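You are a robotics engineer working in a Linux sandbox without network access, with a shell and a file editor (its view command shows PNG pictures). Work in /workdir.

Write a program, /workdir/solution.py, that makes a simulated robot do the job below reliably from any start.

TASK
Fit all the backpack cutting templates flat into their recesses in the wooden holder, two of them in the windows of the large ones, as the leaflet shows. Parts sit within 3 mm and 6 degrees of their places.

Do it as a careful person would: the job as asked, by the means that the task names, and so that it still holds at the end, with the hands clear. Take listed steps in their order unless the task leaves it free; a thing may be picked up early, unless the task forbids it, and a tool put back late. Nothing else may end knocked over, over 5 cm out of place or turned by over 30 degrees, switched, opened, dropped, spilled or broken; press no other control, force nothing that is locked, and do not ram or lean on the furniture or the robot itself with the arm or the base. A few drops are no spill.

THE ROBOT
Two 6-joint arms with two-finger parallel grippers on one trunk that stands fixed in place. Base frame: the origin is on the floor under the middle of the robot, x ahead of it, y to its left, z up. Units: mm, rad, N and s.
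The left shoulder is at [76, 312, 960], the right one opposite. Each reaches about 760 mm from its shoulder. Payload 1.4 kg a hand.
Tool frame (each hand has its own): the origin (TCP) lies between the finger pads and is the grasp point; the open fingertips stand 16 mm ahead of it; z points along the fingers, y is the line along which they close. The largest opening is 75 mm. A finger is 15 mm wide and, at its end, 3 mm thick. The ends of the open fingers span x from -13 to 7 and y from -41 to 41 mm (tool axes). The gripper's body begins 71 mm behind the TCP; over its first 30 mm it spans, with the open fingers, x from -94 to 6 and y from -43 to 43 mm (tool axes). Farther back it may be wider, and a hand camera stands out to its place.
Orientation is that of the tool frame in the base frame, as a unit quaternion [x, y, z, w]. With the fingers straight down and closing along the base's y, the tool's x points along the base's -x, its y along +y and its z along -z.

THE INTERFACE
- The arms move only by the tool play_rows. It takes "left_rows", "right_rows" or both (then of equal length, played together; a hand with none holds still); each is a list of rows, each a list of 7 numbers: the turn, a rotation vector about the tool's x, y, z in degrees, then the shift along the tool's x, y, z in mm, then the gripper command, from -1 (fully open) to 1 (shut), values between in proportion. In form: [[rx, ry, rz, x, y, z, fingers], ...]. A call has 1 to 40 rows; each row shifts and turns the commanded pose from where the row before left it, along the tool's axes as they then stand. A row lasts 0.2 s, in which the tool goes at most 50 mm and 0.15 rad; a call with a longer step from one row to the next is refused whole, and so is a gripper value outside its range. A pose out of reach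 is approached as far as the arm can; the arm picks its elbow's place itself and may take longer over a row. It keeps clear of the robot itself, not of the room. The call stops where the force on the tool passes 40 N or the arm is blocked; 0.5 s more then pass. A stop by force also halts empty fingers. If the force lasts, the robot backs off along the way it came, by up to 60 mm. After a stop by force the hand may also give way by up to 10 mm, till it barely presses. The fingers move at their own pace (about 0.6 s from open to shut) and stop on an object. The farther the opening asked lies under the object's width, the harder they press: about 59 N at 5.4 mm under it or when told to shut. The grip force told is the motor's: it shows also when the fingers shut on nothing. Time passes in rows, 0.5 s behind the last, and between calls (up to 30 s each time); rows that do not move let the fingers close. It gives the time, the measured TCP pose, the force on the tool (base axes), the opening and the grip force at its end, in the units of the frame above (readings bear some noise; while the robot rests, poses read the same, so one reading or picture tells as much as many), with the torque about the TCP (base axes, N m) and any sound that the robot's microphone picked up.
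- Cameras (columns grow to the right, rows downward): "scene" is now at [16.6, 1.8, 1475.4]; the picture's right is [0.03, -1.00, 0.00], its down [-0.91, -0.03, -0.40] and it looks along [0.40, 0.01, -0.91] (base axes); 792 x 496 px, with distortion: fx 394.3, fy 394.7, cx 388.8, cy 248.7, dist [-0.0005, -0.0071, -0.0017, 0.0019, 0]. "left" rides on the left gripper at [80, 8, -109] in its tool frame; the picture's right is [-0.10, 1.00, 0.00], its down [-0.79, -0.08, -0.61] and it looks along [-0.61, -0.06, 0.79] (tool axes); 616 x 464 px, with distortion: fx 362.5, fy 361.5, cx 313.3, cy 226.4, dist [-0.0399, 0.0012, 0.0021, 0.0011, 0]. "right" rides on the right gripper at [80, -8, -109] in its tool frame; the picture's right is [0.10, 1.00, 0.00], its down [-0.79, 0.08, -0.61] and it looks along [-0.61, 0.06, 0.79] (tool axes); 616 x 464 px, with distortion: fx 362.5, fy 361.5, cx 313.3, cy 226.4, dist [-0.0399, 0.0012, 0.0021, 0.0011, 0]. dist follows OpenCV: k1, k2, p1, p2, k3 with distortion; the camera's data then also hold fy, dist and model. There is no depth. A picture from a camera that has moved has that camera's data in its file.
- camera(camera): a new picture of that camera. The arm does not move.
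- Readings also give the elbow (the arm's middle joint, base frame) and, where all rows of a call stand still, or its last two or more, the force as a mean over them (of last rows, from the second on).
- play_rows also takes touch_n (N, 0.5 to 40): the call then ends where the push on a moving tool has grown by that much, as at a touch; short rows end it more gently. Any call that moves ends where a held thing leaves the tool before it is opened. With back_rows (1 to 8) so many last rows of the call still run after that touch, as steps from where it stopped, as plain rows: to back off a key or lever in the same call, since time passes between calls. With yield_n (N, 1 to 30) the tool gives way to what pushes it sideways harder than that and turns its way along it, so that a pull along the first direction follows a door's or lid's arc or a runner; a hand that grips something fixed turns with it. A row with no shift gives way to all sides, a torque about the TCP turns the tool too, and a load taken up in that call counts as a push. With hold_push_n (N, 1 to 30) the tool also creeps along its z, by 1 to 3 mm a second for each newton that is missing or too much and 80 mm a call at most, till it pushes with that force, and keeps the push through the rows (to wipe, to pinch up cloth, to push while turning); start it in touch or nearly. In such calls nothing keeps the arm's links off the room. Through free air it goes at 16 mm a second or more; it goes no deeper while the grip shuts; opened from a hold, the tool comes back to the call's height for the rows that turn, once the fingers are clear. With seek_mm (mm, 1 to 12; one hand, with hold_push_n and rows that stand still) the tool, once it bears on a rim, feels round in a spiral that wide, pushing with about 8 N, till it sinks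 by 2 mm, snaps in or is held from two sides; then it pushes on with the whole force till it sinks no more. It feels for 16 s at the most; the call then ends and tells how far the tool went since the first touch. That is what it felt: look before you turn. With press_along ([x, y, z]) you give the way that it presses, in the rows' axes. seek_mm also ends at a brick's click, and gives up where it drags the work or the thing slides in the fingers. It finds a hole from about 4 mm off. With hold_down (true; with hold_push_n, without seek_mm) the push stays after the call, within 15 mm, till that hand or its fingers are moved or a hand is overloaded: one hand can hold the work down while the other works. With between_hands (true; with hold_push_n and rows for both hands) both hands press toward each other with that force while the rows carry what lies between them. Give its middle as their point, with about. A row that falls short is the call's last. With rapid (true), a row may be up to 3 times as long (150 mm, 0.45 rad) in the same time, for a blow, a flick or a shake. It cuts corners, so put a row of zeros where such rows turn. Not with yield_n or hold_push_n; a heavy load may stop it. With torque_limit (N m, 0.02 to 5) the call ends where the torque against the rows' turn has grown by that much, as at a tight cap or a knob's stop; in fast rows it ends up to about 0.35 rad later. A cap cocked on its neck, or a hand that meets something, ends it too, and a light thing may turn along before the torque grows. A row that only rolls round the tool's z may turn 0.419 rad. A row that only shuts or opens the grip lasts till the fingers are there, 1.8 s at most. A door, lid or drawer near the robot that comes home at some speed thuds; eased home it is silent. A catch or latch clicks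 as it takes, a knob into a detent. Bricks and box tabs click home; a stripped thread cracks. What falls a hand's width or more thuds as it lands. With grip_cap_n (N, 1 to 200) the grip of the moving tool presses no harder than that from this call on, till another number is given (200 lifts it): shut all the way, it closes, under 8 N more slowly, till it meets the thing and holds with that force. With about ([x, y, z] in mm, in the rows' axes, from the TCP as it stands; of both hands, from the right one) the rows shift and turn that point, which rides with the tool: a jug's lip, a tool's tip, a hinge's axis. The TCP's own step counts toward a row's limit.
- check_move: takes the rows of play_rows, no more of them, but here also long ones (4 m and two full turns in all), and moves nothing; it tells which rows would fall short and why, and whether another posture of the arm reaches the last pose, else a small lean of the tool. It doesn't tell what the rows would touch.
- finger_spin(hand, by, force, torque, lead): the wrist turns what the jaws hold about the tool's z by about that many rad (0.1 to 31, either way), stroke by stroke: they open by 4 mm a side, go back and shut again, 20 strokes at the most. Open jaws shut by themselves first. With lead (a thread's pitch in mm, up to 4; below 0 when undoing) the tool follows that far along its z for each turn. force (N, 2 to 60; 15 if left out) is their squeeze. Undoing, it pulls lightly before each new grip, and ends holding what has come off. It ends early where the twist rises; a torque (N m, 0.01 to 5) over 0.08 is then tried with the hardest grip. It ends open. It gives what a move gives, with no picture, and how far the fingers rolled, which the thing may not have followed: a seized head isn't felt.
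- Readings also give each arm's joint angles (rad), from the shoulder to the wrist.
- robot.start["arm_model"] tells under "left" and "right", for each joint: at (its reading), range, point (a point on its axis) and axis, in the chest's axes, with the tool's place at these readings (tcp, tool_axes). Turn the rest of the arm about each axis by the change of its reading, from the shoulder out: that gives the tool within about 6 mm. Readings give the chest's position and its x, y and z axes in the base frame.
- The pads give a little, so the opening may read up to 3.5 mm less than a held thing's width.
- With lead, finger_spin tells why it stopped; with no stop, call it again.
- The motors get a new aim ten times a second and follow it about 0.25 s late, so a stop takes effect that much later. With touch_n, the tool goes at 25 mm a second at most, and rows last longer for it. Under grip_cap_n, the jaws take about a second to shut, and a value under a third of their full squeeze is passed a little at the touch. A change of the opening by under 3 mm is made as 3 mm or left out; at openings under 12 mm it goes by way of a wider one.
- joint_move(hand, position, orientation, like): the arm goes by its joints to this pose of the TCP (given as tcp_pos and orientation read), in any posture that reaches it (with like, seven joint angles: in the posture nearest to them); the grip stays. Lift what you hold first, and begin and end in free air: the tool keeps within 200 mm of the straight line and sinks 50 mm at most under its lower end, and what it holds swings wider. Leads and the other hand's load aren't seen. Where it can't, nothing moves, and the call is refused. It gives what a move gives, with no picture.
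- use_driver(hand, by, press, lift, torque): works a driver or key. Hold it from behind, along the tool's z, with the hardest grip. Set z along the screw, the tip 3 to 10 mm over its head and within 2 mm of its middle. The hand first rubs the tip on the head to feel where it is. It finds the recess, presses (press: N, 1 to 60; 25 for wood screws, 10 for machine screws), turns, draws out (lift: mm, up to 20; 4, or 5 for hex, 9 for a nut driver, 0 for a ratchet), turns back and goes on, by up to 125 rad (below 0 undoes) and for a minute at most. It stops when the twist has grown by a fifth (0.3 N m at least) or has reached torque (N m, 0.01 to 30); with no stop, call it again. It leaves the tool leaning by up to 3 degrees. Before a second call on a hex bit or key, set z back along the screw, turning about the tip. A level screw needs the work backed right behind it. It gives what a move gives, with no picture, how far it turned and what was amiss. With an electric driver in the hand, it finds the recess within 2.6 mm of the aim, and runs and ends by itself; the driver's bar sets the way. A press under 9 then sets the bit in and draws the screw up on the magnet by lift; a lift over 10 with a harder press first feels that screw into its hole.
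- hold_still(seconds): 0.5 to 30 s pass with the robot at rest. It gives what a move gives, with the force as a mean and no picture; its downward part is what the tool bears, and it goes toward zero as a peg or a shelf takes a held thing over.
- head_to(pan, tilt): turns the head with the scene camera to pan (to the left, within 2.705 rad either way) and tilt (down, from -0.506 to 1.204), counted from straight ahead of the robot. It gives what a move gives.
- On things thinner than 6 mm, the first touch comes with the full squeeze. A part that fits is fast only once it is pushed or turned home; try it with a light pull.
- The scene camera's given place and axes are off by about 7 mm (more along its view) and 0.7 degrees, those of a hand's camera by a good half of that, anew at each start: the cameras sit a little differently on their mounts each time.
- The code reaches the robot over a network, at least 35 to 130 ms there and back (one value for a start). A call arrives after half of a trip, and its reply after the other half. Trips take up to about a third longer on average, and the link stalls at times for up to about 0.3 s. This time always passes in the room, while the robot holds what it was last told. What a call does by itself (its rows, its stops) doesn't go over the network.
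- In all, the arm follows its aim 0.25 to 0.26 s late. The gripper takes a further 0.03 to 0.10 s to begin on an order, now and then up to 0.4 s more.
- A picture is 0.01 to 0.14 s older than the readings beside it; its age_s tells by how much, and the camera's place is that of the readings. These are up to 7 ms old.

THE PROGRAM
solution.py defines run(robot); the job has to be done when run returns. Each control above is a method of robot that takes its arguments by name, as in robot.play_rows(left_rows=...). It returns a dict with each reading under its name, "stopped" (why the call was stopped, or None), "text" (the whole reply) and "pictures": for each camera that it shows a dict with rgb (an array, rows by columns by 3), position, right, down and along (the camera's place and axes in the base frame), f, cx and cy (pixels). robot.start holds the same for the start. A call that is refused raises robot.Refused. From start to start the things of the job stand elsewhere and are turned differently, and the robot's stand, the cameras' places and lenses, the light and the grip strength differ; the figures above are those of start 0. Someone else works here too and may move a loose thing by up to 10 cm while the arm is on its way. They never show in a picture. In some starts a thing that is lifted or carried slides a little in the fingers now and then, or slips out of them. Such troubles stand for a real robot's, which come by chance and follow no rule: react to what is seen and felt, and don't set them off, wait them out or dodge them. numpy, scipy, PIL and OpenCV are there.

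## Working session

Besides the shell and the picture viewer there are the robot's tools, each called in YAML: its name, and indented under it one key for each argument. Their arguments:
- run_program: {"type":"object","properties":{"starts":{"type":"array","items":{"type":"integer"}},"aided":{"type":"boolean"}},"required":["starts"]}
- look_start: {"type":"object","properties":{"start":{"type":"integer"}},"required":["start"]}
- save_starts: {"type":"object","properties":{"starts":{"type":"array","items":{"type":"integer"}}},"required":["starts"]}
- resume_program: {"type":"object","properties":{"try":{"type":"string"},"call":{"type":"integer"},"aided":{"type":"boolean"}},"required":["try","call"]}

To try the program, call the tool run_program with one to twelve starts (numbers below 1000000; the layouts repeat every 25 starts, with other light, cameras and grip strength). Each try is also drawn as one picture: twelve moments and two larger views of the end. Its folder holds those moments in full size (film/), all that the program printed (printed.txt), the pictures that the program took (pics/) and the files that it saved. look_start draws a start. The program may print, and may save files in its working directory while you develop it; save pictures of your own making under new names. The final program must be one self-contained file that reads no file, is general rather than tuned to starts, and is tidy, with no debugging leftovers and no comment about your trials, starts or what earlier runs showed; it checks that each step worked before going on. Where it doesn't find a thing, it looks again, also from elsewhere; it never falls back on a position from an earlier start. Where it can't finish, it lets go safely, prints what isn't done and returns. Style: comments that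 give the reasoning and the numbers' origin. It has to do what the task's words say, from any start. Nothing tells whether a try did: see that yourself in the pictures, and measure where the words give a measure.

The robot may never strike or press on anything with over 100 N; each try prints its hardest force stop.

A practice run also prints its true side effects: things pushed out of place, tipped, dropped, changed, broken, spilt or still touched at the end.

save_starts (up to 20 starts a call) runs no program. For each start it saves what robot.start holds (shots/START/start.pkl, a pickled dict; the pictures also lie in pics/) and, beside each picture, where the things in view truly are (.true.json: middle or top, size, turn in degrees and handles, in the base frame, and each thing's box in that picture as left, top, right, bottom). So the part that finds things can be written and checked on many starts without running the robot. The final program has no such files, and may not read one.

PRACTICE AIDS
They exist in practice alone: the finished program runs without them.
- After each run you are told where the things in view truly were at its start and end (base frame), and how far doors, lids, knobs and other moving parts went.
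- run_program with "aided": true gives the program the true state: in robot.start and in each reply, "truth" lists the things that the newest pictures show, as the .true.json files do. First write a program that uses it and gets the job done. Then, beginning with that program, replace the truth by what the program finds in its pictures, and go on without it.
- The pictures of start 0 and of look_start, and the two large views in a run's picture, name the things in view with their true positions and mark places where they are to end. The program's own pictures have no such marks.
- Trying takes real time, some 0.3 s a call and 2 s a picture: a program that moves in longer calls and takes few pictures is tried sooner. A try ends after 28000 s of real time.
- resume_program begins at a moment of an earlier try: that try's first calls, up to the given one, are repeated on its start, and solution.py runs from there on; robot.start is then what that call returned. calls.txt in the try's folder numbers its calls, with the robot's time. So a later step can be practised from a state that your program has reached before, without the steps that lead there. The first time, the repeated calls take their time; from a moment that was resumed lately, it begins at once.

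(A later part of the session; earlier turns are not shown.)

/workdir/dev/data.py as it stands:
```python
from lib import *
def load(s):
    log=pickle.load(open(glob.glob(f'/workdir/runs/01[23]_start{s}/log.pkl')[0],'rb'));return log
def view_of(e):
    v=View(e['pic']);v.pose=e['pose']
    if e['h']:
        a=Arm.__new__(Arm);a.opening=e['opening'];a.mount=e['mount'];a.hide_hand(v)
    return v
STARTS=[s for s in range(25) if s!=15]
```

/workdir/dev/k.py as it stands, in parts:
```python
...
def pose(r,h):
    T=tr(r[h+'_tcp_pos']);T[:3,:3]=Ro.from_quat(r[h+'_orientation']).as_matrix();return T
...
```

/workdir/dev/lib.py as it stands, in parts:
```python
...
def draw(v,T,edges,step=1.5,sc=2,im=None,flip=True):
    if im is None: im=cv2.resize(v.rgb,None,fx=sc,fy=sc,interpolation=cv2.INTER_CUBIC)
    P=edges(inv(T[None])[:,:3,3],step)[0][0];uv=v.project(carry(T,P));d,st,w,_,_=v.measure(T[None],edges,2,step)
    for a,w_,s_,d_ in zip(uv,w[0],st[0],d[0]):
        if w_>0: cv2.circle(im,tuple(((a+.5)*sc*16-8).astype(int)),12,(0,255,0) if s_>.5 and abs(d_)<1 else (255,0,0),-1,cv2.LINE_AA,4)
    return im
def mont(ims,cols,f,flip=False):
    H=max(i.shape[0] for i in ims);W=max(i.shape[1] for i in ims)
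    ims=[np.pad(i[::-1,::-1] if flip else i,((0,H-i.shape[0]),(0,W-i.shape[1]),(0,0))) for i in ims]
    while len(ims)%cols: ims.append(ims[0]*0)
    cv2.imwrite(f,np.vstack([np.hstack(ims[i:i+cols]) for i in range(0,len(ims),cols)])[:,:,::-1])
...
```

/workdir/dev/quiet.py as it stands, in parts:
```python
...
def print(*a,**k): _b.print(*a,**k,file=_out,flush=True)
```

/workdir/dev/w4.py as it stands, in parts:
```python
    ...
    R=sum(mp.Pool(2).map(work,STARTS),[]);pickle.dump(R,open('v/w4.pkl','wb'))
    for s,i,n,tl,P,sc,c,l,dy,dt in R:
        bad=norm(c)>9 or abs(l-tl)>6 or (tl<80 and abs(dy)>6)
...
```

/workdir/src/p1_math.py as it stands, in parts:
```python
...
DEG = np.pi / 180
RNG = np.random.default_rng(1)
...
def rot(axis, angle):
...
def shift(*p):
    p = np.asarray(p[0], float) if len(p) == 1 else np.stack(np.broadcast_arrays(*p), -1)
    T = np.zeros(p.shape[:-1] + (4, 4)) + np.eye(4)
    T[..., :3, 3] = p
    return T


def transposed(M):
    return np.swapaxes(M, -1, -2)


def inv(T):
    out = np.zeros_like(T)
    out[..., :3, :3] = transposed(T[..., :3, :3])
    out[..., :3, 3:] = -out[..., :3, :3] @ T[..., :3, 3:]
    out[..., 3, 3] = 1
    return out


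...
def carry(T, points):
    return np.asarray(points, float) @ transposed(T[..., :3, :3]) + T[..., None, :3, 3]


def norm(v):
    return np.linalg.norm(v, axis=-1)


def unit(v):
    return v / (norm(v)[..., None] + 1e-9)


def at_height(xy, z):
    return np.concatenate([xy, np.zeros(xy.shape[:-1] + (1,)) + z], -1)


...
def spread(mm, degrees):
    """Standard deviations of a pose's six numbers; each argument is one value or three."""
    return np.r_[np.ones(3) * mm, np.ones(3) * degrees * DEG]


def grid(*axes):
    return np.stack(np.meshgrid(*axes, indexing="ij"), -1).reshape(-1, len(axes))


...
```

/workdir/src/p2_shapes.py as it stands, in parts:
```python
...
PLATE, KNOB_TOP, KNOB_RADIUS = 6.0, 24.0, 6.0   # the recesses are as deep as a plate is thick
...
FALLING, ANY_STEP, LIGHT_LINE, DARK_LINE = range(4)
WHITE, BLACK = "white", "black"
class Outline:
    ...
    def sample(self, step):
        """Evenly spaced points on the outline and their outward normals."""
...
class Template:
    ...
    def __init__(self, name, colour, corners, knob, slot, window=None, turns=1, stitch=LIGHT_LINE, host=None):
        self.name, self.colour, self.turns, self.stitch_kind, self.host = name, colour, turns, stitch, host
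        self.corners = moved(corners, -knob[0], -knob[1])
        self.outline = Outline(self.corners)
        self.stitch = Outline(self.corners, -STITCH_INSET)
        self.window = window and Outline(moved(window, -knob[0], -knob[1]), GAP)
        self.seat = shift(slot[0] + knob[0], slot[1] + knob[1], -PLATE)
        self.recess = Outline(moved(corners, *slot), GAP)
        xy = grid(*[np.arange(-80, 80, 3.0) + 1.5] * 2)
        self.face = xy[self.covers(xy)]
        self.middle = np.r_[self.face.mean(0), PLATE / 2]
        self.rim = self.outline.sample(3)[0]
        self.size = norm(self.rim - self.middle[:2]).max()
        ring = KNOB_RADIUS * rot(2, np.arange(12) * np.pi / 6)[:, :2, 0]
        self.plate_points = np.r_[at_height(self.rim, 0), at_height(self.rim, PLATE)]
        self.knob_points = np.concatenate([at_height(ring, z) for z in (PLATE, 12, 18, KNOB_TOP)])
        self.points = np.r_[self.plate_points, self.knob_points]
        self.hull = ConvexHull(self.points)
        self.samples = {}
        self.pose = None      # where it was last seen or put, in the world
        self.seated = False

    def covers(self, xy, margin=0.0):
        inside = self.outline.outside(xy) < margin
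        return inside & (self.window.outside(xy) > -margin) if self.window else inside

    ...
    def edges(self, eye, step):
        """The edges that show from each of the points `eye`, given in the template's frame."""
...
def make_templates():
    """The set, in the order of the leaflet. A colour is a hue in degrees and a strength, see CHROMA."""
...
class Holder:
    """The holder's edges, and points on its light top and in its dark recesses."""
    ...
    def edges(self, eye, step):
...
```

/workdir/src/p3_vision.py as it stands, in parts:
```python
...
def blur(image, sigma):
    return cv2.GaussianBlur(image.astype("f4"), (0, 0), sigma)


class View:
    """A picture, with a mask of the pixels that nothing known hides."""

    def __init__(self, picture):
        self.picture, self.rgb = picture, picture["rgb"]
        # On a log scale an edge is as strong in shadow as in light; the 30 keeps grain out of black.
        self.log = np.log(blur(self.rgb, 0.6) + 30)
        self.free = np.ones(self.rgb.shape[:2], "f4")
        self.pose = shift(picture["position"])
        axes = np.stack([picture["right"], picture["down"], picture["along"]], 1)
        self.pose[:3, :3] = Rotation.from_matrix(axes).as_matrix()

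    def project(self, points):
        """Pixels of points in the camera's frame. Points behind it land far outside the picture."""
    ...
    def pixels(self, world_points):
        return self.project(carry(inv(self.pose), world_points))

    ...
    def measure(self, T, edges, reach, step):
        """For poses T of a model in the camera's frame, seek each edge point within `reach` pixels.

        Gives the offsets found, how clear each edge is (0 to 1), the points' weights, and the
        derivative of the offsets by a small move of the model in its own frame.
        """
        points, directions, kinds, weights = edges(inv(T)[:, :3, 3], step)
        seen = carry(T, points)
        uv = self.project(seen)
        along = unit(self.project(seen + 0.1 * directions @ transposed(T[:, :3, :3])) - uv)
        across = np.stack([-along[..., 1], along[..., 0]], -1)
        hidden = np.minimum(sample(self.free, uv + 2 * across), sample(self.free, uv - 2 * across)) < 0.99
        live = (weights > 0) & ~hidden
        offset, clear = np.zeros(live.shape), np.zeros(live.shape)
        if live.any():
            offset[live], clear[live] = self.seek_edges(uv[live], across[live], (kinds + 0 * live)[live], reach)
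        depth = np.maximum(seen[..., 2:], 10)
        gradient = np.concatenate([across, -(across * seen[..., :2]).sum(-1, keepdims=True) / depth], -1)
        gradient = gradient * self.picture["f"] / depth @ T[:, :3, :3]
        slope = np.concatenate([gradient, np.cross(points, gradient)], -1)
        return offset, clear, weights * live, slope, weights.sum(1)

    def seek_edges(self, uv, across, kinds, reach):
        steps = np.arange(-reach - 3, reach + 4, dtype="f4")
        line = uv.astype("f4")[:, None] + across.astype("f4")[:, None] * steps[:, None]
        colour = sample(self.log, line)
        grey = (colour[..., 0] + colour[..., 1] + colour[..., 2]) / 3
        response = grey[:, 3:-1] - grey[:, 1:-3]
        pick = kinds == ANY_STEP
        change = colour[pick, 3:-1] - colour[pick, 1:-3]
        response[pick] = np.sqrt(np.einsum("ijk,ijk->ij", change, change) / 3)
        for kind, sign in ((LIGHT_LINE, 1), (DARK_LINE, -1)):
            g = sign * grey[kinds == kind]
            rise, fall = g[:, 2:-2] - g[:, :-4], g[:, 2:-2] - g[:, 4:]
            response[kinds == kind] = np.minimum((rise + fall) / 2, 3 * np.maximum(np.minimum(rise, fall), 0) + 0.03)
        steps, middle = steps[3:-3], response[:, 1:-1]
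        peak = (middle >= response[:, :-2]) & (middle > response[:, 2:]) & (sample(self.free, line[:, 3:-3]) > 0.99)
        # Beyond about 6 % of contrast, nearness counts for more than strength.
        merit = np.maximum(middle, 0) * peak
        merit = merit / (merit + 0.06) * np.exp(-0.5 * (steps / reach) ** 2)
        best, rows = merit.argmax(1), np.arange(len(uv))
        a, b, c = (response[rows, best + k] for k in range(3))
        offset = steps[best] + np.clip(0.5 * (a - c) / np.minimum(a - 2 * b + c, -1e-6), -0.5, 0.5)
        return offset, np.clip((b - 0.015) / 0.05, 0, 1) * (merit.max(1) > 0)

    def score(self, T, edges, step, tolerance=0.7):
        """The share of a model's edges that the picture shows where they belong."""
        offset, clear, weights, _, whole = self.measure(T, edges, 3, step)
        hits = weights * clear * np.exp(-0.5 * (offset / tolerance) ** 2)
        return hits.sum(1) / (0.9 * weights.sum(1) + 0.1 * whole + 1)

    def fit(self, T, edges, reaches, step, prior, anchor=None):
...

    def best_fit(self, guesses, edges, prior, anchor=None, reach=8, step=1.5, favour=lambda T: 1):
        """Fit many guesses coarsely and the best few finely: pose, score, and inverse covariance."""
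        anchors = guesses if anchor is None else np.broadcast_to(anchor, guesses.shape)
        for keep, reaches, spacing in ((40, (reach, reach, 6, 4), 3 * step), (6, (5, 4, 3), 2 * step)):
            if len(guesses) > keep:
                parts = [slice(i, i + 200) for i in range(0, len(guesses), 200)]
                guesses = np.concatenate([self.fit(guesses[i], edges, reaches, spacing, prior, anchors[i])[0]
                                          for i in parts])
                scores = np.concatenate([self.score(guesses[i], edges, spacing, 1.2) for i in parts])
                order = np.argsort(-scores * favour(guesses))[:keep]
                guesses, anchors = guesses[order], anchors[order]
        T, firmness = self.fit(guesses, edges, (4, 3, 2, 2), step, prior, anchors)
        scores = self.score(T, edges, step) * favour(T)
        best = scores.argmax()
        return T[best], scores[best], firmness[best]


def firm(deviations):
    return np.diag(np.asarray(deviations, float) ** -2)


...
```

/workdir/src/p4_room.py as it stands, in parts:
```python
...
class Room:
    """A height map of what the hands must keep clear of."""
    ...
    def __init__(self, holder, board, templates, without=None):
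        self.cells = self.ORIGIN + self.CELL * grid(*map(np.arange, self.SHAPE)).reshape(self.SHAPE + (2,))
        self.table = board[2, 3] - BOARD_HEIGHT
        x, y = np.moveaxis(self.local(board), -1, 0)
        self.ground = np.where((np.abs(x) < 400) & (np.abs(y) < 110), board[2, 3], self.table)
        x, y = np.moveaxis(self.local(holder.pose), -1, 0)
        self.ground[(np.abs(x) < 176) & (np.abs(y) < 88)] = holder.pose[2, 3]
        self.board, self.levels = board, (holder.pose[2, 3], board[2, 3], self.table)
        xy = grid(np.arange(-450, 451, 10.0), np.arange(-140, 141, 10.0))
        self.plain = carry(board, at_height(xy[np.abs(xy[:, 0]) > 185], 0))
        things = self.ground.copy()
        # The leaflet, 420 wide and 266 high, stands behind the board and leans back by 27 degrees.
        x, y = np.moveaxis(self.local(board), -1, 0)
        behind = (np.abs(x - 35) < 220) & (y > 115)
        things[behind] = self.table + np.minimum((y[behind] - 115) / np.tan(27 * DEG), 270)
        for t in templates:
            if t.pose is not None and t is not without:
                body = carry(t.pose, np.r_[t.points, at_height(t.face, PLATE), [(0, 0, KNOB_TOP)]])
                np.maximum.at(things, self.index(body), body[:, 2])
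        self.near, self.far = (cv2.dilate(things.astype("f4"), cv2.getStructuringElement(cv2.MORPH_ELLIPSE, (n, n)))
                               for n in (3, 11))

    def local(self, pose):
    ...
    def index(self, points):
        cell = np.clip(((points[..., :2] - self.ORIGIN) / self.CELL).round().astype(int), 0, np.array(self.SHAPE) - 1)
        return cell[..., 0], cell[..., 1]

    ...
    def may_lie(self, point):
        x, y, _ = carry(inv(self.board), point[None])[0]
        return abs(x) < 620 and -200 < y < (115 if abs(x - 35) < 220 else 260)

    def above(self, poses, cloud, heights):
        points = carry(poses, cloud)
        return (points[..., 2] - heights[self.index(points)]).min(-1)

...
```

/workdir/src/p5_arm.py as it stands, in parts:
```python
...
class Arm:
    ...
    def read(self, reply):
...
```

View /workdir/v/a.png

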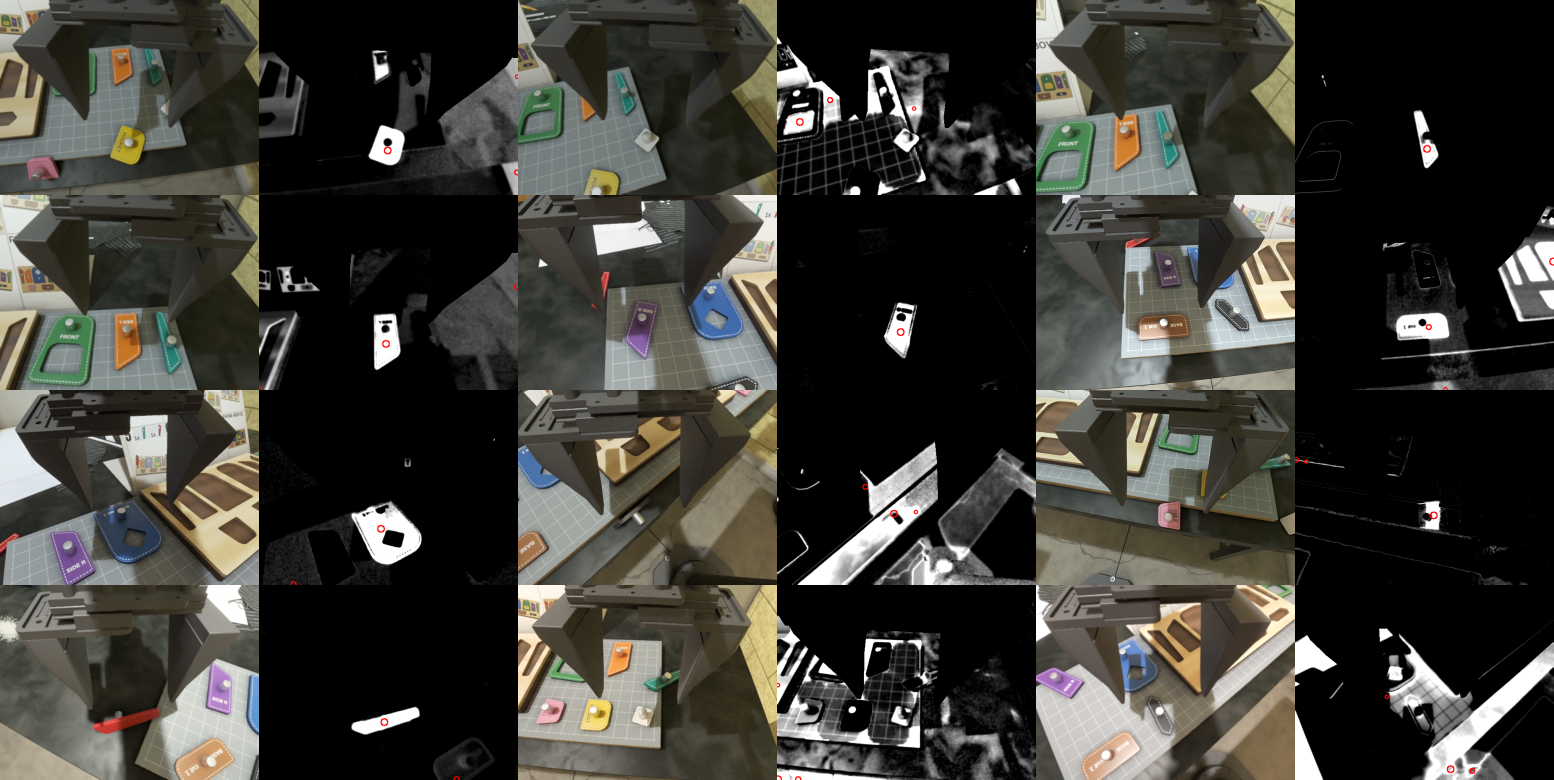

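```bash
cd /workdir; python - <<'E'
s=open('src/p3_vision.py').read()
s=s.replace('''        self.free = np.ones(self.rgb.shape[:2], "f4")
''','''        # The board's grid and the stitching are thin light lines; steps are sought with them wiped out.
        self.solid = cv2.morphologyEx(self.log, cv2.MORPH_OPEN, disc(thinnest))
        dx, dy = (cv2.Sobel(self.solid, -1, *order) for order in ((1, 0), (0, 1)))
        xx, xy, yy = (blur(m.sum(2), 1.0) for m in (dx * dx, dx * dy, dy * dy))
        self.grain = np.stack([xx - yy, 2 * xy], -1) / (xx + yy + 1e-6)[..., None]
        self.free = np.ones(self.rgb.shape[:2], "f4")
''')
s=s.replace("def __init__(self, picture):","def __init__(self, picture, thinnest=5):")
s=s.replace('''class View:''','''def disc(diameter):
    return cv2.getStructuringElement(cv2.MORPH_ELLIPSE, (int(diameter) | 1,) * 2)


class View:''')
s=s.replace('''        colour = sample(self.log, line)
''','''        solid = kinds <= ANY_STEP
        colour = np.empty(line.shape[:2] + (3,), "f4")
        for which, image in ((solid, self.solid), (~solid, self.log)):
            if which.any():
                colour[which] = sample(image, line[which])
''')
s=s.replace('''        return offset, np.clip((b - 0.015) / 0.05, 0, 1) * (merit.max(1) > 0)
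''','''        # A step counts only if it runs the model's way: `grain` holds its doubled angle.
        doubled = np.stack([across[:, 0] ** 2 - across[:, 1] ** 2, 2 * across[:, 0] * across[:, 1]], -1)
        parallel = (sample(self.grain, uv + offset[:, None] * across) * doubled).sum(1)
        parallel = np.where(solid, np.clip((parallel - 1 + 0.15 * reach) / 0.25, 0, 1), 1)
        return offset, np.clip((b - 0.015) / 0.05, 0, 1) * parallel * (merit.max(1) > 0)
''').replace("parallel - 1 + 0.15 * reach","parallel - 0.7 + 0.1 * reach")
s=s.replace('''        along = unit(self.project(seen + 0.1 * directions @ transposed(T[:, :3, :3])) - uv)
''','''        directions = directions @ transposed(T[:, :3, :3])
        along = unit(self.project(seen + 0.1 * directions) - uv)
        weights = weights * np.sqrt(1.001 - (directions * unit(seen)).sum(-1) ** 2)   # foreshortening
''')
open('src/p3_vision.py','w').write(s)
s=open('src/p4_room.py').read()
s=s.replace('''        self.near, self.far = (cv2.dilate(things.astype("f4"), cv2.getStructuringElement(cv2.MORPH_ELLIPSE, (n, n)))
                               for n in (3, 11))
''','''        self.near, self.far = (cv2.dilate(things.astype("f4"), disc(cells)) for cells in (3, 11))
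''')
open('src/p4_room.py','w').write(s)
E
cat > src/p6_find.py <<'E'


# ------------------------------------------------------------------------- finding the templates

# Two axes across the grey of log RGB. Shade moves a colour only a little in their plane.
CHROMA = np.array([[1, -1, 0] / np.sqrt(2), [1, 1, -2] / np.sqrt(6)], "f4")
LYING_FLAT = firm(spread([15, 15, 2.5], [0.5, 0.5, 20]))
LYING_ANYHOW = firm(spread(10, 15))


def moments(uv, weight):
    weight = (weight + 1e-6) / (weight + 1e-6).sum(-1, keepdims=True)
    mean = (uv * weight[..., None]).sum(-2)
    rest = uv - mean[..., None, :]
    return mean, transposed(rest * weight[..., None]) @ rest + np.eye(2)


class Finder:
    """Looks for templates anywhere in a hand camera's picture: by colour first, then by their edges."""

    def __init__(self, view, room):
        self.view, self.room, self.eye = view, room, view.pose[:3, 3]
        self.scale = view.picture["f"] / (self.eye[2] - room.table)   # pixels per mm, roughly
        smooth = blur(view.solid, 1.2)
        self.grey, chroma = smooth.mean(2), smooth @ CHROMA.T
        # Board and table are grey, so their tint is that of the light and the camera.
        uv = view.pixels(room.plain)
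        uv = uv[sample(view.free, uv) > 0.99]
        self.chroma = chroma - (np.median(sample(chroma, uv), 0) if len(uv) > 20 else 0)

    def tint(self, t):
        """For each pixel, how well it suits the template's plate (0 to 1)."""
        if t.colour in (WHITE, BLACK):
            shade = self.grey - np.log(110) if t.colour == WHITE else np.log(190) - self.grey
            return (np.clip(2.5 - norm(self.chroma) / 0.1, 0, 1) * np.clip(shade / 0.3, 0, 1)).astype("f4")
        hue, strength = t.colour
        along, across = np.moveaxis(self.chroma @ rot(2, hue * DEG)[:2, :2] / strength, -1, 0)
        return (np.clip(2 * (along - 2 * np.abs(across)), 0, 1) * np.clip(4.5 - 2 * along, 0, 1)).astype("f4")

    def on_ground(self, uv):
        ray = self.view.ray(uv)
        for level in self.room.levels:
            spot = self.eye + ray * (level + PLATE - self.eye[2]) / min(ray[2], -0.1)
            if self.room.height(spot) > level - 1:
                break
        return spot

    def patches(self, t, tint):
        """Connected patches of the template's colour, those of the right size first."""
        mask = cv2.morphologyEx((tint > 0.55).astype("u1"), cv2.MORPH_CLOSE, disc(5)) * (self.view.free > 0)
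        _, labels, stats, centres = cv2.connectedComponentsWithStats(cv2.morphologyEx(mask, cv2.MORPH_OPEN, disc(5)))
        share = stats[:, cv2.CC_STAT_AREA] / (9 * len(t.face) * self.scale ** 2)
        for i in np.argsort(np.abs(np.log(share / 0.8))):
            if i and 0.05 < share[i] < 2.5:
                yield centres[i], np.argwhere(labels == i)[:, ::-1]

    def glints(self, t, tint):
        """Light round spots: the white plate itself, or the metal knob on the black one."""
        mm = 8 if t.colour == WHITE else 4
        smooth = blur(cv2.resize(self.grey, None, fx=0.5, fy=0.5, interpolation=cv2.INTER_AREA), mm * self.scale / 2)
        xx, xy, yy = (cv2.Sobel(smooth, -1, *order) for order in ((2, 0), (1, 1), (0, 2)))
        bulge = (-(xx + yy) / 2 - np.hypot((xx - yy) / 2, xy)) * (mm * self.scale) ** 2 / 16
        bulge *= (blur(tint, 8 * self.scale) * cv2.erode(self.view.free, disc(9)))[::2, ::2]
        peaks = np.argwhere((bulge == cv2.dilate(bulge, disc(9))) & (bulge > 0.008))
        for peak in peaks[np.argsort(-bulge[tuple(peaks.T)])]:
            yield peak[::-1] * 2 + 0.5, None

    def laid(self, t, attitudes, point, spot):
        """Poses, in the camera's frame, that rest on the ground with `point` in line with `spot`."""
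        ray = unit(spot - self.eye)
        ground = self.room.height(spot + RNG.normal(size=(len(attitudes), 3)) * t.size / 2)
        offset = attitudes[:, :3, :3] @ point
        height = ground + offset[:, 2] - carry(attitudes, t.points[t.hull.vertices])[..., 2].min(1)
        where = self.eye + ray * ((height - self.eye[2]) / ray[2])[:, None]
        return inv(self.view.pose) @ shift(where - offset) @ attitudes

    def guesses(self, t, flat, spot, patch, tint):
        attitudes = rot(2, np.arange(0, 360, 3) * DEG) if flat else t.attitudes(700 if patch is None else 4000)
        if patch is None:
            point = np.array([0, 0, 7.0 if t.colour == WHITE else 21.0 if flat else 18.0])
            return shift(RNG.normal(size=(len(attitudes), 3)) * 1.5) @ self.laid(t, attitudes, point, spot)
        # Slide each guess onto the patch, and keep those that have its shape and colour.
        T = self.laid(t, attitudes, t.middle, spot)
        centre, shape = moments(patch, np.ones(len(patch)))
        for _ in range(2):
            uv = self.view.project(carry(T, t.inner))
            mean, extent = moments(uv, sample(self.view.free, uv))
            T[:, :2, 3] += (centre - mean) * T[:, 2:3, 3] / self.view.picture["f"]
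        unlike = np.log(np.linalg.det(extent + shape) / 4 / np.sqrt(np.linalg.det(extent) * np.linalg.det(shape)))
        return T[np.argsort(3 * unlike - self.coloured(t, T, tint))[:40 if flat else 300]]

    def coloured(self, t, T, tint):
        uv = self.view.project(carry(T, t.inner))
        seen = sample(self.view.free, uv)
        return (sample(tint, uv) * seen).sum(1) / (0.8 * seen.sum(1) + 0.2 * len(t.inner))

    def search(self, t, near=None, radius=np.inf):
        """The best pose of the template in the world, and its score."""
        view, tint, neutral = self.view, self.tint(t), t.colour in (WHITE, BLACK)
        spots = [(self.on_ground(uv), patch) for uv, patch in (self.glints if neutral else self.patches)(t, tint)]
        spots = [s for s in spots if self.room.may_lie(s[0]) and (near is None or norm(s[0] - near) < radius)]

        def favour(T):
            gap = self.room.above(view.pose @ T, t.points[t.hull.vertices], self.room.ground)
            return np.minimum(0.25 + self.coloured(t, T, tint), 1) / (1 + (gap / 12) ** 4)

        found = [(None, 0.0)]
        for flat in (True, False):
            for spot, patch in spots[:4 if neutral else 2]:
                T, score, _ = view.best_fit(self.guesses(t, flat, spot, patch, tint), t.edges,
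                                            LYING_FLAT if flat else LYING_ANYHOW, favour=favour)
                found.append((view.pose @ T, score + 0.05 * flat))
                if flat and score > 0.7:
                    return found[-1]
        return max(found, key=lambda f: f[1])
E
python - <<'E'
s=open('/workdir/src/p2_shapes.py').read()
s=s.replace('''        self.rim = self''','''        inner = self.face[(norm(self.face) > KNOB_RADIUS + 1) & self.covers(self.face, -0.8)]
        inner = inner[np.linspace(0, len(inner) - 1, 80).astype(int)]
        self.inner = at_height(inner, 1 + (PLATE - 2) * (np.arange(80) % 2)[:, None])
        self.rim = self''')
open('/workdir/src/p2_shapes.py','w').write(s)
s=open('/workdir/dev/w4.py').read()
s=s[:s.index('    for s,i,n,tl,P')]+'''    ok={};bad_=[]
    for s,i,n,tl,P,sc,c,l,dy,dt in R:
        bad=norm(c)>11 or abs(l-tl)>8 or (tl<80 and abs(dy)>6 and n!='lash patch')
        if bad: bad_.append(f'{s} {i} {n[:9]} {tl}/{round(l)} {sc:.2f} d{norm(c):.0f} y{round(dy)}')
        else: ok.setdefault((n,tl>3),[]).append(sc)
    print(len(bad_),'; '.join(bad_))
    print('; '.join(f'{k[0][:9]}{"*"*k[1]} {min(v):.2f} {np.median(v):.2f}' for k,v in sorted(ok.items())),np.mean([r[-1] for r in R]))
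'''
open('/workdir/dev/w4.py','w').write(s)
E
export OMP_NUM_THREADS=1 OPENBLAS_NUM_THREADS=1; time python dev/w4.py
```

```text
113 0 5 front pan 0/168 0.31 d19 y178; 0 7 lash patc 0/171 0.72 d10 y0; 0 8 right str 0/34 0.49 d26 y0; 0 15 back pane 0/0 0.53 d2 y-180; 0 18 bag floor 0/1 0.58 d6 y-180; 1 7 lash patc 0/179 0.49 d61 y-20; 1 8 right str 21/56 0.45 d38 y34; 1 15 back pane 0/0 0.41 d2 y180; 1 18 bag floor 0/172 0.58 d7 y180; 2 5 front pan 0/0 0.31 d16 y0; 2 7 lash patc 0/46 0.61 d191 y-27; 2 8 right str 21/86 0.40 d9 y-62; 2 10 side pock 0/120 0.51 d6 y110; 2 15 back pane 0/0 0.49 d3 y-180; 2 16 right gus 0/8 0.55 d8 y1; 2 17 left stra 90/88 0.66 d15 y-22; 2 18 bag floor 0/97 0.47 d73 y109; 3 5 front pan 0/168 0.34 d15 y177; 3 7 lash patc 0/170 0.58 d11 y0; 3 10 side pock 37/126 0.39 d11 y163; 3 15 back pane 0/4 0.42 d5 y-178; 4 5 front pan 0/169 0.31 d17 y177; 4 8 right str 22/68 0.34 d53 y34; 4 10 side pock 39/139 0.76 d11 y-179; 4 15 back pane 0/1 0.28 d8 y180; 4 16 right gus 23/56 0.39 d53 y48; 5 5 front pan 0/0 0.30 d16 y0; 5 7 lash patc 0/175 0.48 d38 y15; 5 10 side pock 0/120 0.54 d9 y-179; 5 15 back pane 0/0 0.51 d2 y180; 6 5 front pan 0/16 0.32 d23 y0; 6 8 right str 22/17 0.57 d6 y-6; 6 10 side pock 0/118 0.51 d9 y179; 6 15 back pane 0/1 0.44 d2 y-180; 7 5 front pan 0/0 0.39 d12 y0; 7 7 lash patc 0/122 0.52 d5 y13; 7 8 right str 21/36 0.47 d13 y-175; 7 10 side pock 0/116 0.36 d15 y113; 7 15 back pane 0/0 0.50 d3 y-180; 8 5 front pan 0/167 0.29 d18 y178; 8 6 front poc 0/139 0.71 d6 y178; 8 7 lash patc 0/85 0.42 d14 y40; 8 15 back pane 0/0 0.48 d1 y180; 8 18 bag floor 0/129 0.72 d275 y-97; 9 5 front pan 0/0 0.31 d17 y0; 9 7 lash patc 51/169 0.56 d3 y9; 9 9 left guss 0/144 0.54 d206 y-87; 9 15 back pane 0/0 0.40 d8 y-180; 10 5 front pan 0/15 0.37 d20 y0;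 10 10 side pock 0/17 0.50 d7 y2; 10 15 back pane 0/0 0.45 d3 y180; 10 18 bag floor 0/85 0.64 d247 y141; 11 5 front pan 0/20 0.21 d34 y-2; 11 15 back pane 0/0 0.47 d2 y180; 11 18 bag floor 0/152 0.43 d198 y141; 12 5 front pan 0/0 0.32 d17 y0; 12 7 lash patc 113/86 0.66 d183 y-16; 12 15 back pane 0/1 0.37 d3 y179; 13 5 front pan 0/9 0.35 d17 y-2; 13 7 lash patc 113/113 0.53 d12 y1; 13 8 right str 21/36 0.42 d21 y18; 13 10 side pock 28/124 0.57 d4 y180; 13 15 back pane 0/0 0.47 d2 y180; 14 5 front pan 0/0 0.33 d16 y0; 14 7 lash patc 0/145 0.52 d135 y22; 14 8 right str 0/15 0.46 d33 y0; 14 15 back pane 0/0 0.44 d2 y179; 14 18 bag floor 0/0 0.41 d13 y-1; 16 5 front pan 0/173 0.27 d3 y179; 16 7 lash patc 0/177 0.82 d8 y0; 16 8 right str 0/147 0.46 d10 y-1; 16 10 side pock 0/122 0.32 d9 y180; 16 15 back pane 0/0 0.52 d4 y180; 16 18 bag floor 0/135 0.64 d230 y81; 17 5 front pan 0/8 0.32 d19 y-2; 17 7 lash patc 0/168 0.86 d9 y0; 17 15 back pane 0/5 0.43 d3 y-179; 18 5 front pan 0/0 0.31 d17 y0; 18 6 front poc 0/142 0.70 d6 y174; 18 8 right str 0/143 0.51 d32 y-161; 18 10 side pock 0/95 0.40 d13 y151; 18 15 back pane 0/0 0.52 d2 y-180; 19 5 front pan 0/1 0.28 d16 y0; 19 8 right str 0/150 0.48 d10 y11; 19 15 back pane 0/0 0.50 d3 y-180; 19 17 left stra 117/138 0.56 d22 y-38; 19 18 bag floor 0/58 0.50 d173 y-75; 20 5 front pan 0/0 0.34 d15 y0; 20 7 lash patc 0/172 0.89 d9 y0; 20 10 side pock 49/64 0.39 d3 y-11; 20 15 back pane 0/0 0.52 d3 y-180; 21 5 front pan 0/0 0.33 d15 y0; 21 6 front poc 0/138 0.73 d4 y172; 21 7 lash patc 0/46 0.58 d195 y-44; 21 8 right str 0/149 0.51 d4 y0; 21 10 side pock 0/128 0.68 d4 y180; 21 15 back pane 0/0 0.48 d2 y-180; 21 18 bag floor 0/159 0.61 d5 y179; 22 5 front pan 0/5 0.38 d14 y-1; 22 7 lash patc 53/126 0.60 d19 y-1; 22 10 side pock 0/127 0.36 d15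 y-98; 22 15 back pane 0/0 0.46 d3 y180; 22 17 left stra 101/98 0.74 d16 y75; 22 18 bag floor 0/153 0.56 d182 y6; 23 6 front poc 0/138 0.74 d4 y173; 23 7 lash patc 45/167 0.58 d4 y6; 23 8 right str 0/147 0.52 d6 y0; 23 15 back pane 0/0 0.51 d2 y-180; 23 18 bag floor 0/86 0.51 d73 y148; 24 5 front pan 0/0 0.34 d15 y0; 24 8 right str 0/130 0.44 d9 y-23; 24 10 side pock 0/121 0.47 d12 y111; 24 15 back pane 0/0 0.53 d2 y-180
bag floor 0.73 0.95; front pan 0.36 0.40; front poc 0.63 0.74; handle 0.62 0.88; handle* 0.71 0.71; lash patc* 0.65 0.70; left guss 0.72 0.87; left stra 0.70 0.85; left stra* 0.80 0.82; right gus 0.54 0.80; right str 0.75 0.81; right str* 0.84 0.84; side pock 0.67 0.77; side pock* 0.58 0.67 0.6290307388161168
real	1m28.042s
user	2m49.595s
sys	0m2.915s
```

```bash
cd /workdir; cat > dev/w9.py <<'E'
from data import *
TS=make_templates();N={t.name:t for t in TS};H=Holder(TS);out=[]
a=list(map(int,sys.argv[1:]))
for s,i in zip(a[::2],a[1::2]):
    log=load(s);H.pose=log[0]['holder'];room=Room(H,H.pose@shift(0,-14,-18),TS);e=log[i];t=N[e['name']];v=view_of(e);F=Finder(v,room);ti=F.tint(t)
    P,sc=F.search(t);T=inv(v.pose)@P
    q=[q for q in log[0]['truth'] if q['name'].startswith(t.name)][0]
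    c=v.pixels(carry(inv(log[0]['W2T']),[q['centre']]))[0].astype(int);x0,y0=np.clip(c-95,0,[426,274])*2
    im=cv2.resize(cv2.cvtColor((ti*v.free*255).astype('u1'),cv2.COLOR_GRAY2RGB),None,fx=2,fy=2)
    sp=[(F.on_ground(uv),p,uv) for uv,p in (F.glints if t.colour in(WHITE,BLACK) else F.patches)(t,ti)];sp=[x for x in sp if room.may_lie(x[0])]
    for k,x in enumerate(sp[:4]): cv2.putText(im,str(k),tuple((x[2]*2).astype(int)),0,.6,(255,0,0),2)
    G=F.guesses(t,True,sp[0][0],sp[0][1],ti)
    for p in v.project(carry(G[0],t.inner)): cv2.circle(im,tuple((p*2).astype(int)),2,(0,0,255),-1)
    out+=[x[y0:y0+380,x0:x0+380][::-1,::-1] for x in(draw(v,T,t.edges),im)];print(s,i,round(sc,2),end='; ')
mont(out,4,'v/a.png')
E
python dev/w9.py 2 5 2 15 21 8 21 10
```

```text
2 5 0.31; 2 15 0.49; 21 8 0.5; 21 10 0.68; 
```

View /workdir/v/a.png

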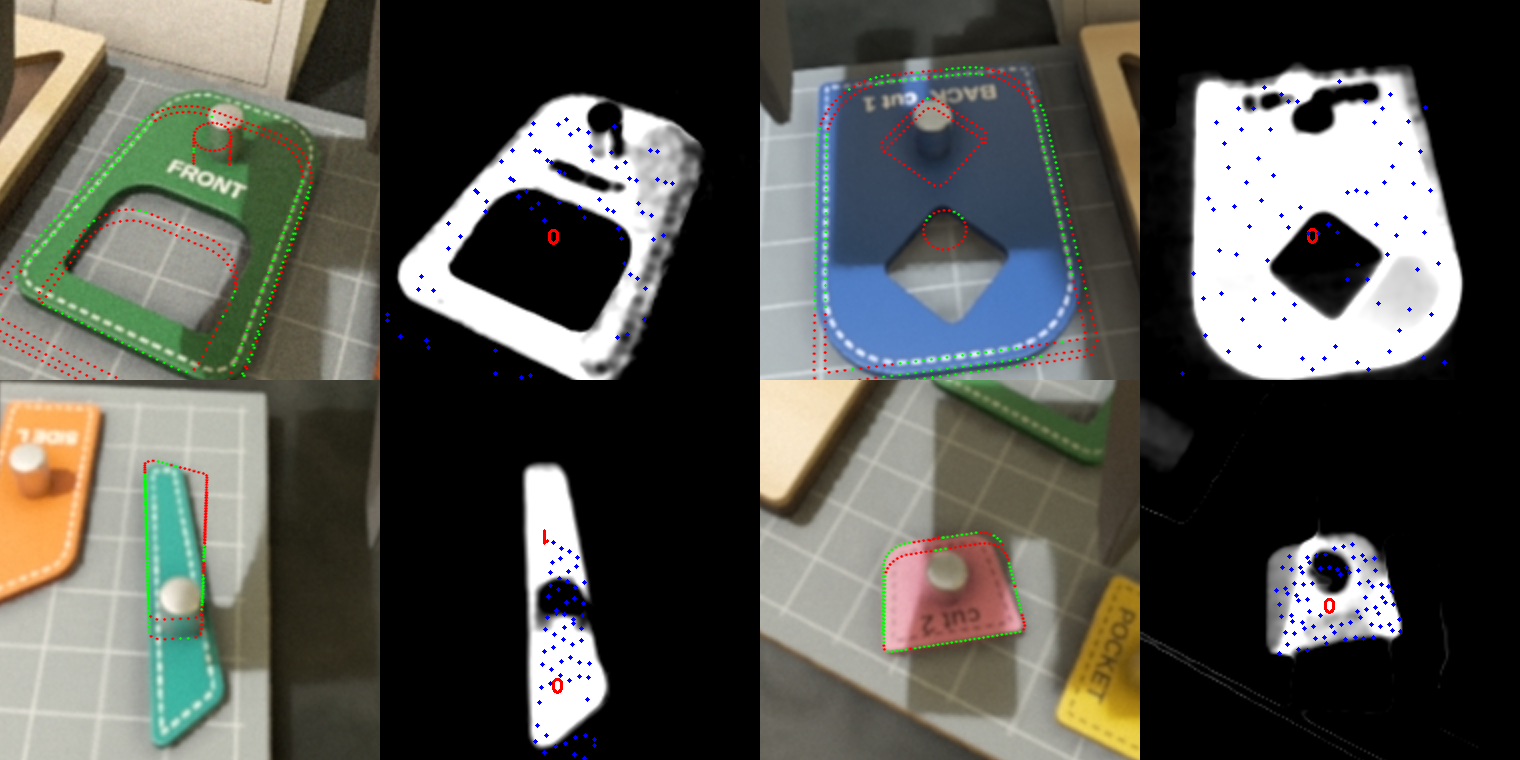

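```bash
cd /workdir; python - <<'E'
s=open('src/p3_vision.py').read()
s=s.replace('''        """The share of a model's edges that the picture shows where they belong."""
        offset, clear, weights, _, whole = self.measure(T, edges, 3, step)
        hits = weights * clear * np.exp(-0.5 * (offset / tolerance) ** 2)
        return hits.sum(1) / (0.9 * weights.sum(1) + 0.1 * whole + 1)
''','''        """The share of a model's visible edges that lie where they belong, and the share that is visible."""
        offset, clear, weights, _, whole = self.measure(T, edges, 3, step)
        hits = weights * clear * np.exp(-0.5 * (offset / tolerance) ** 2)
        return hits.sum(1) / (0.9 * weights.sum(1) + 0.1 * whole + 1), weights.mean(1)
''')
s=s.replace("favour=lambda T: 1):","judge=lambda T, share, visible: share):")
s=s.replace('''                scores = np.concatenate([self.score(guesses[i], edges, spacing, 1.2) for i in parts])
                order = np.argsort(-scores * favour(guesses))[:keep]
''','''                scores = [judge(guesses[i], *self.score(guesses[i], edges, spacing, 1.2)) for i in parts]
                order = np.argsort(-np.concatenate(scores))[:keep]
''')
s=s.replace("scores = self.score(T, edges, step) * favour(T)","scores = judge(T, *self.score(T, edges, step))")
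open('src/p3_vision.py','w').write(s)
s=open('src/p6_find.py').read()
s=s.replace('''        mask = cv2.morphologyEx((tint > 0.55).astype("u1"), cv2.MORPH_CLOSE, disc(5)) * (self.view.free > 0)
        _, labels, stats, centres = cv2.connectedComponentsWithStats(cv2.morphologyEx(mask, cv2.MORPH_OPEN, disc(5)))
''','''        mask = cv2.morphologyEx((tint * self.view.free > 0.5).astype("u1"), cv2.MORPH_OPEN, disc(5))
        # Knob and lettering leave holes; a knob can even cut a strap in two.
        mask = cv2.morphologyEx(cv2.dilate(mask, disc(4 * self.scale)), cv2.MORPH_CLOSE, disc(14 * self.scale))
        mask = (cv2.erode(mask, disc(4 * self.scale)) | cv2.erode(mask, disc(3))) * (self.view.free > 0)
        _, labels, stats, centres = cv2.connectedComponentsWithStats(mask)
''').replace('''        mask = (cv2.erode(mask, disc(4 * self.scale)) | cv2.erode(mask, disc(3))) * (self.view.free > 0)
''','''        mask = cv2.erode(mask, disc(3 * self.scale)) * (self.view.free > 0)
''')
s=s.replace('''            uv = self.view.project(carry(T, t.inner))
            mean, extent = moments(uv, sample(self.view.free, uv))
''','''            points = carry(T, t.inner)
            uv = self.view.project(points)
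            mean, extent = moments(uv, sample(self.view.free, uv) * (200 / points[..., 2]) ** 3)
''')
s=s.replace("[:40 if flat else 300]]","[:60 if flat else 300]]")
s=s.replace('''        def favour(T):
            gap = self.room.above(view.pose @ T, t.points[t.hull.vertices], self.room.ground)
            return np.minimum(0.25 + self.coloured(t, T, tint), 1) / (1 + (gap / 12) ** 4)
''','''        def judge(T, share, visible):
            # A quarter of any edges are met by chance; the more are met beyond that, the surer the pose.
            gap = self.room.above(view.pose @ T, t.points[t.hull.vertices], self.room.ground)
            return ((share - 0.25) / 0.75 * visible / 0.55
                    * np.minimum(0.25 + self.coloured(t, T, tint), 1) / (1 + (gap / 12) ** 4))
''').replace("favour=favour","judge=judge")
open('src/p6_find.py','w').write(s)
s=open('src/p2_shapes.py').read()
s=s.replace('''        inner = self.face[(norm(self.face) > KNOB_RADIUS + 1) & self.covers(self.face, -0.8)]
        inner = inner[np.linspace(0, len(inner) - 1, 80).astype(int)]
        self.inner = at_height(inner, 1 + (PLATE - 2) * (np.arange(80) % 2)[:, None])
''','''        xy = grid(*[np.arange(-80, 80, np.sqrt(len(self.face) / 10))] * 2)
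        xy = xy[self.covers(xy, -0.3)]
        self.inner = at_height(xy, 1 + (PLATE - 2) * (np.arange(len(xy)) % 2)[:, None])
''')
open('src/p2_shapes.py','w').write(s)
s=open('dev/w4.py').read()
s=s.replace("print(len(bad_),'; '.join(bad_))","print(len(bad_),'; '.join(bad_[:45]))")
open('dev/w4.py','w').write(s)
E
export OMP_NUM_THREADS=1 OPENBLAS_NUM_THREADS=1; time python dev/w4.py
```

```text
37 0 5 front pan 0/0 0.20 d12 y0; 0 7 lash patc 0/171 0.39 d10 y0; 0 18 bag floor 0/154 0.06 d216 y-15; 1 7 lash patc 0/179 0.17 d61 y-20; 1 8 right str 21/0 0.42 d7 y-5; 2 7 lash patc 0/177 0.27 d44 y15; 2 18 bag floor 0/139 0.27 d184 y56; 3 6 front poc 0/129 0.27 d94 y-98; 3 7 lash patc 0/14 0.38 d13 y1; 5 6 front poc 0/124 0.32 d138 y15; 5 7 lash patc 0/177 0.19 d38 y15; 6 18 bag floor 0/158 0.05 d19 y176; 7 7 lash patc 0/176 0.45 d9 y-1; 8 6 front poc 0/131 0.25 d104 y-178; 9 7 lash patc 51/170 0.24 d3 y10; 9 9 left guss 0/0 0.45 d7 y-179; 9 18 bag floor 0/81 0.07 d62 y-177; 11 5 front pan 0/10 0.31 d7 y1; 11 6 front poc 0/133 0.26 d105 y-178; 11 18 bag floor 0/0 0.26 d9 y-180; 12 7 lash patc 113/104 0.29 d9 y35; 13 7 lash patc 113/113 0.27 d12 y1; 13 10 side pock 28/31 0.27 d14 y-1; 14 7 lash patc 0/128 0.22 d139 y44; 14 18 bag floor 0/0 0.28 d16 y179; 16 5 front pan 0/1 0.76 d15 y0; 16 7 lash patc 0/173 0.50 d7 y0; 16 18 bag floor 0/0 0.33 d13 y-180; 17 7 lash patc 0/168 0.48 d9 y0; 19 18 bag floor 0/169 0.19 d165 y40; 20 7 lash patc 0/173 0.54 d9 y0; 21 7 lash patc 0/177 0.22 d40 y15; 22 6 front poc 0/136 0.26 d105 y-178; 22 7 lash patc 53/126 0.26 d18 y1; 22 10 side pock 0/136 0.14 d111 y-85; 22 17 left stra 101/98 0.40 d16 y76; 23 7 lash patc 45/166 0.26 d4 y8
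back pane 0.38 0.81; bag floor 0.26 0.94; front pan 0.22 0.75; front poc 0.57 0.70; handle 0.37 0.89; handle* 0.36 0.37; lash patc 0.22 0.22; lash patc* 0.30 0.34; left guss 0.88 0.96; left stra 0.71 0.84; left stra* 0.31 0.75; right gus 0.66 0.85; right gus* 0.46 0.46; right str 0.69 0.80; right str* 0.38 0.64; side pock 0.10 0.69; side pock* 0.46 0.60 0.5262708682002444
real	1m13.723s
user	2m23.708s
sys	0m1.935s
```

```bash
cd /workdir; sed -i 's/^mont(out,4,/out=[cv2.resize(o,None,fx=.66,fy=.66,interpolation=cv2.INTER_AREA) for o in out];mont(out,6,/' dev/w9.py; python dev/w9.py 0 5 0 7 0 18 1 7 1 8 2 18 3 6 7 7 9 9 11 18 12 7 13 10 22 7 22 10 22 17
```

```text
0 5 0.2; 0 7 0.35; 0 18 0.07; 1 7 0.19; 1 8 0.52; 2 18 0.27; 3 6 0.27; 7 7 0.35; 9 9 0.46; 11 18 0.26; 12 7 0.29; 13 10 0.25; 22 7 0.28; 22 10 0.14; 22 17 0.4; 
```

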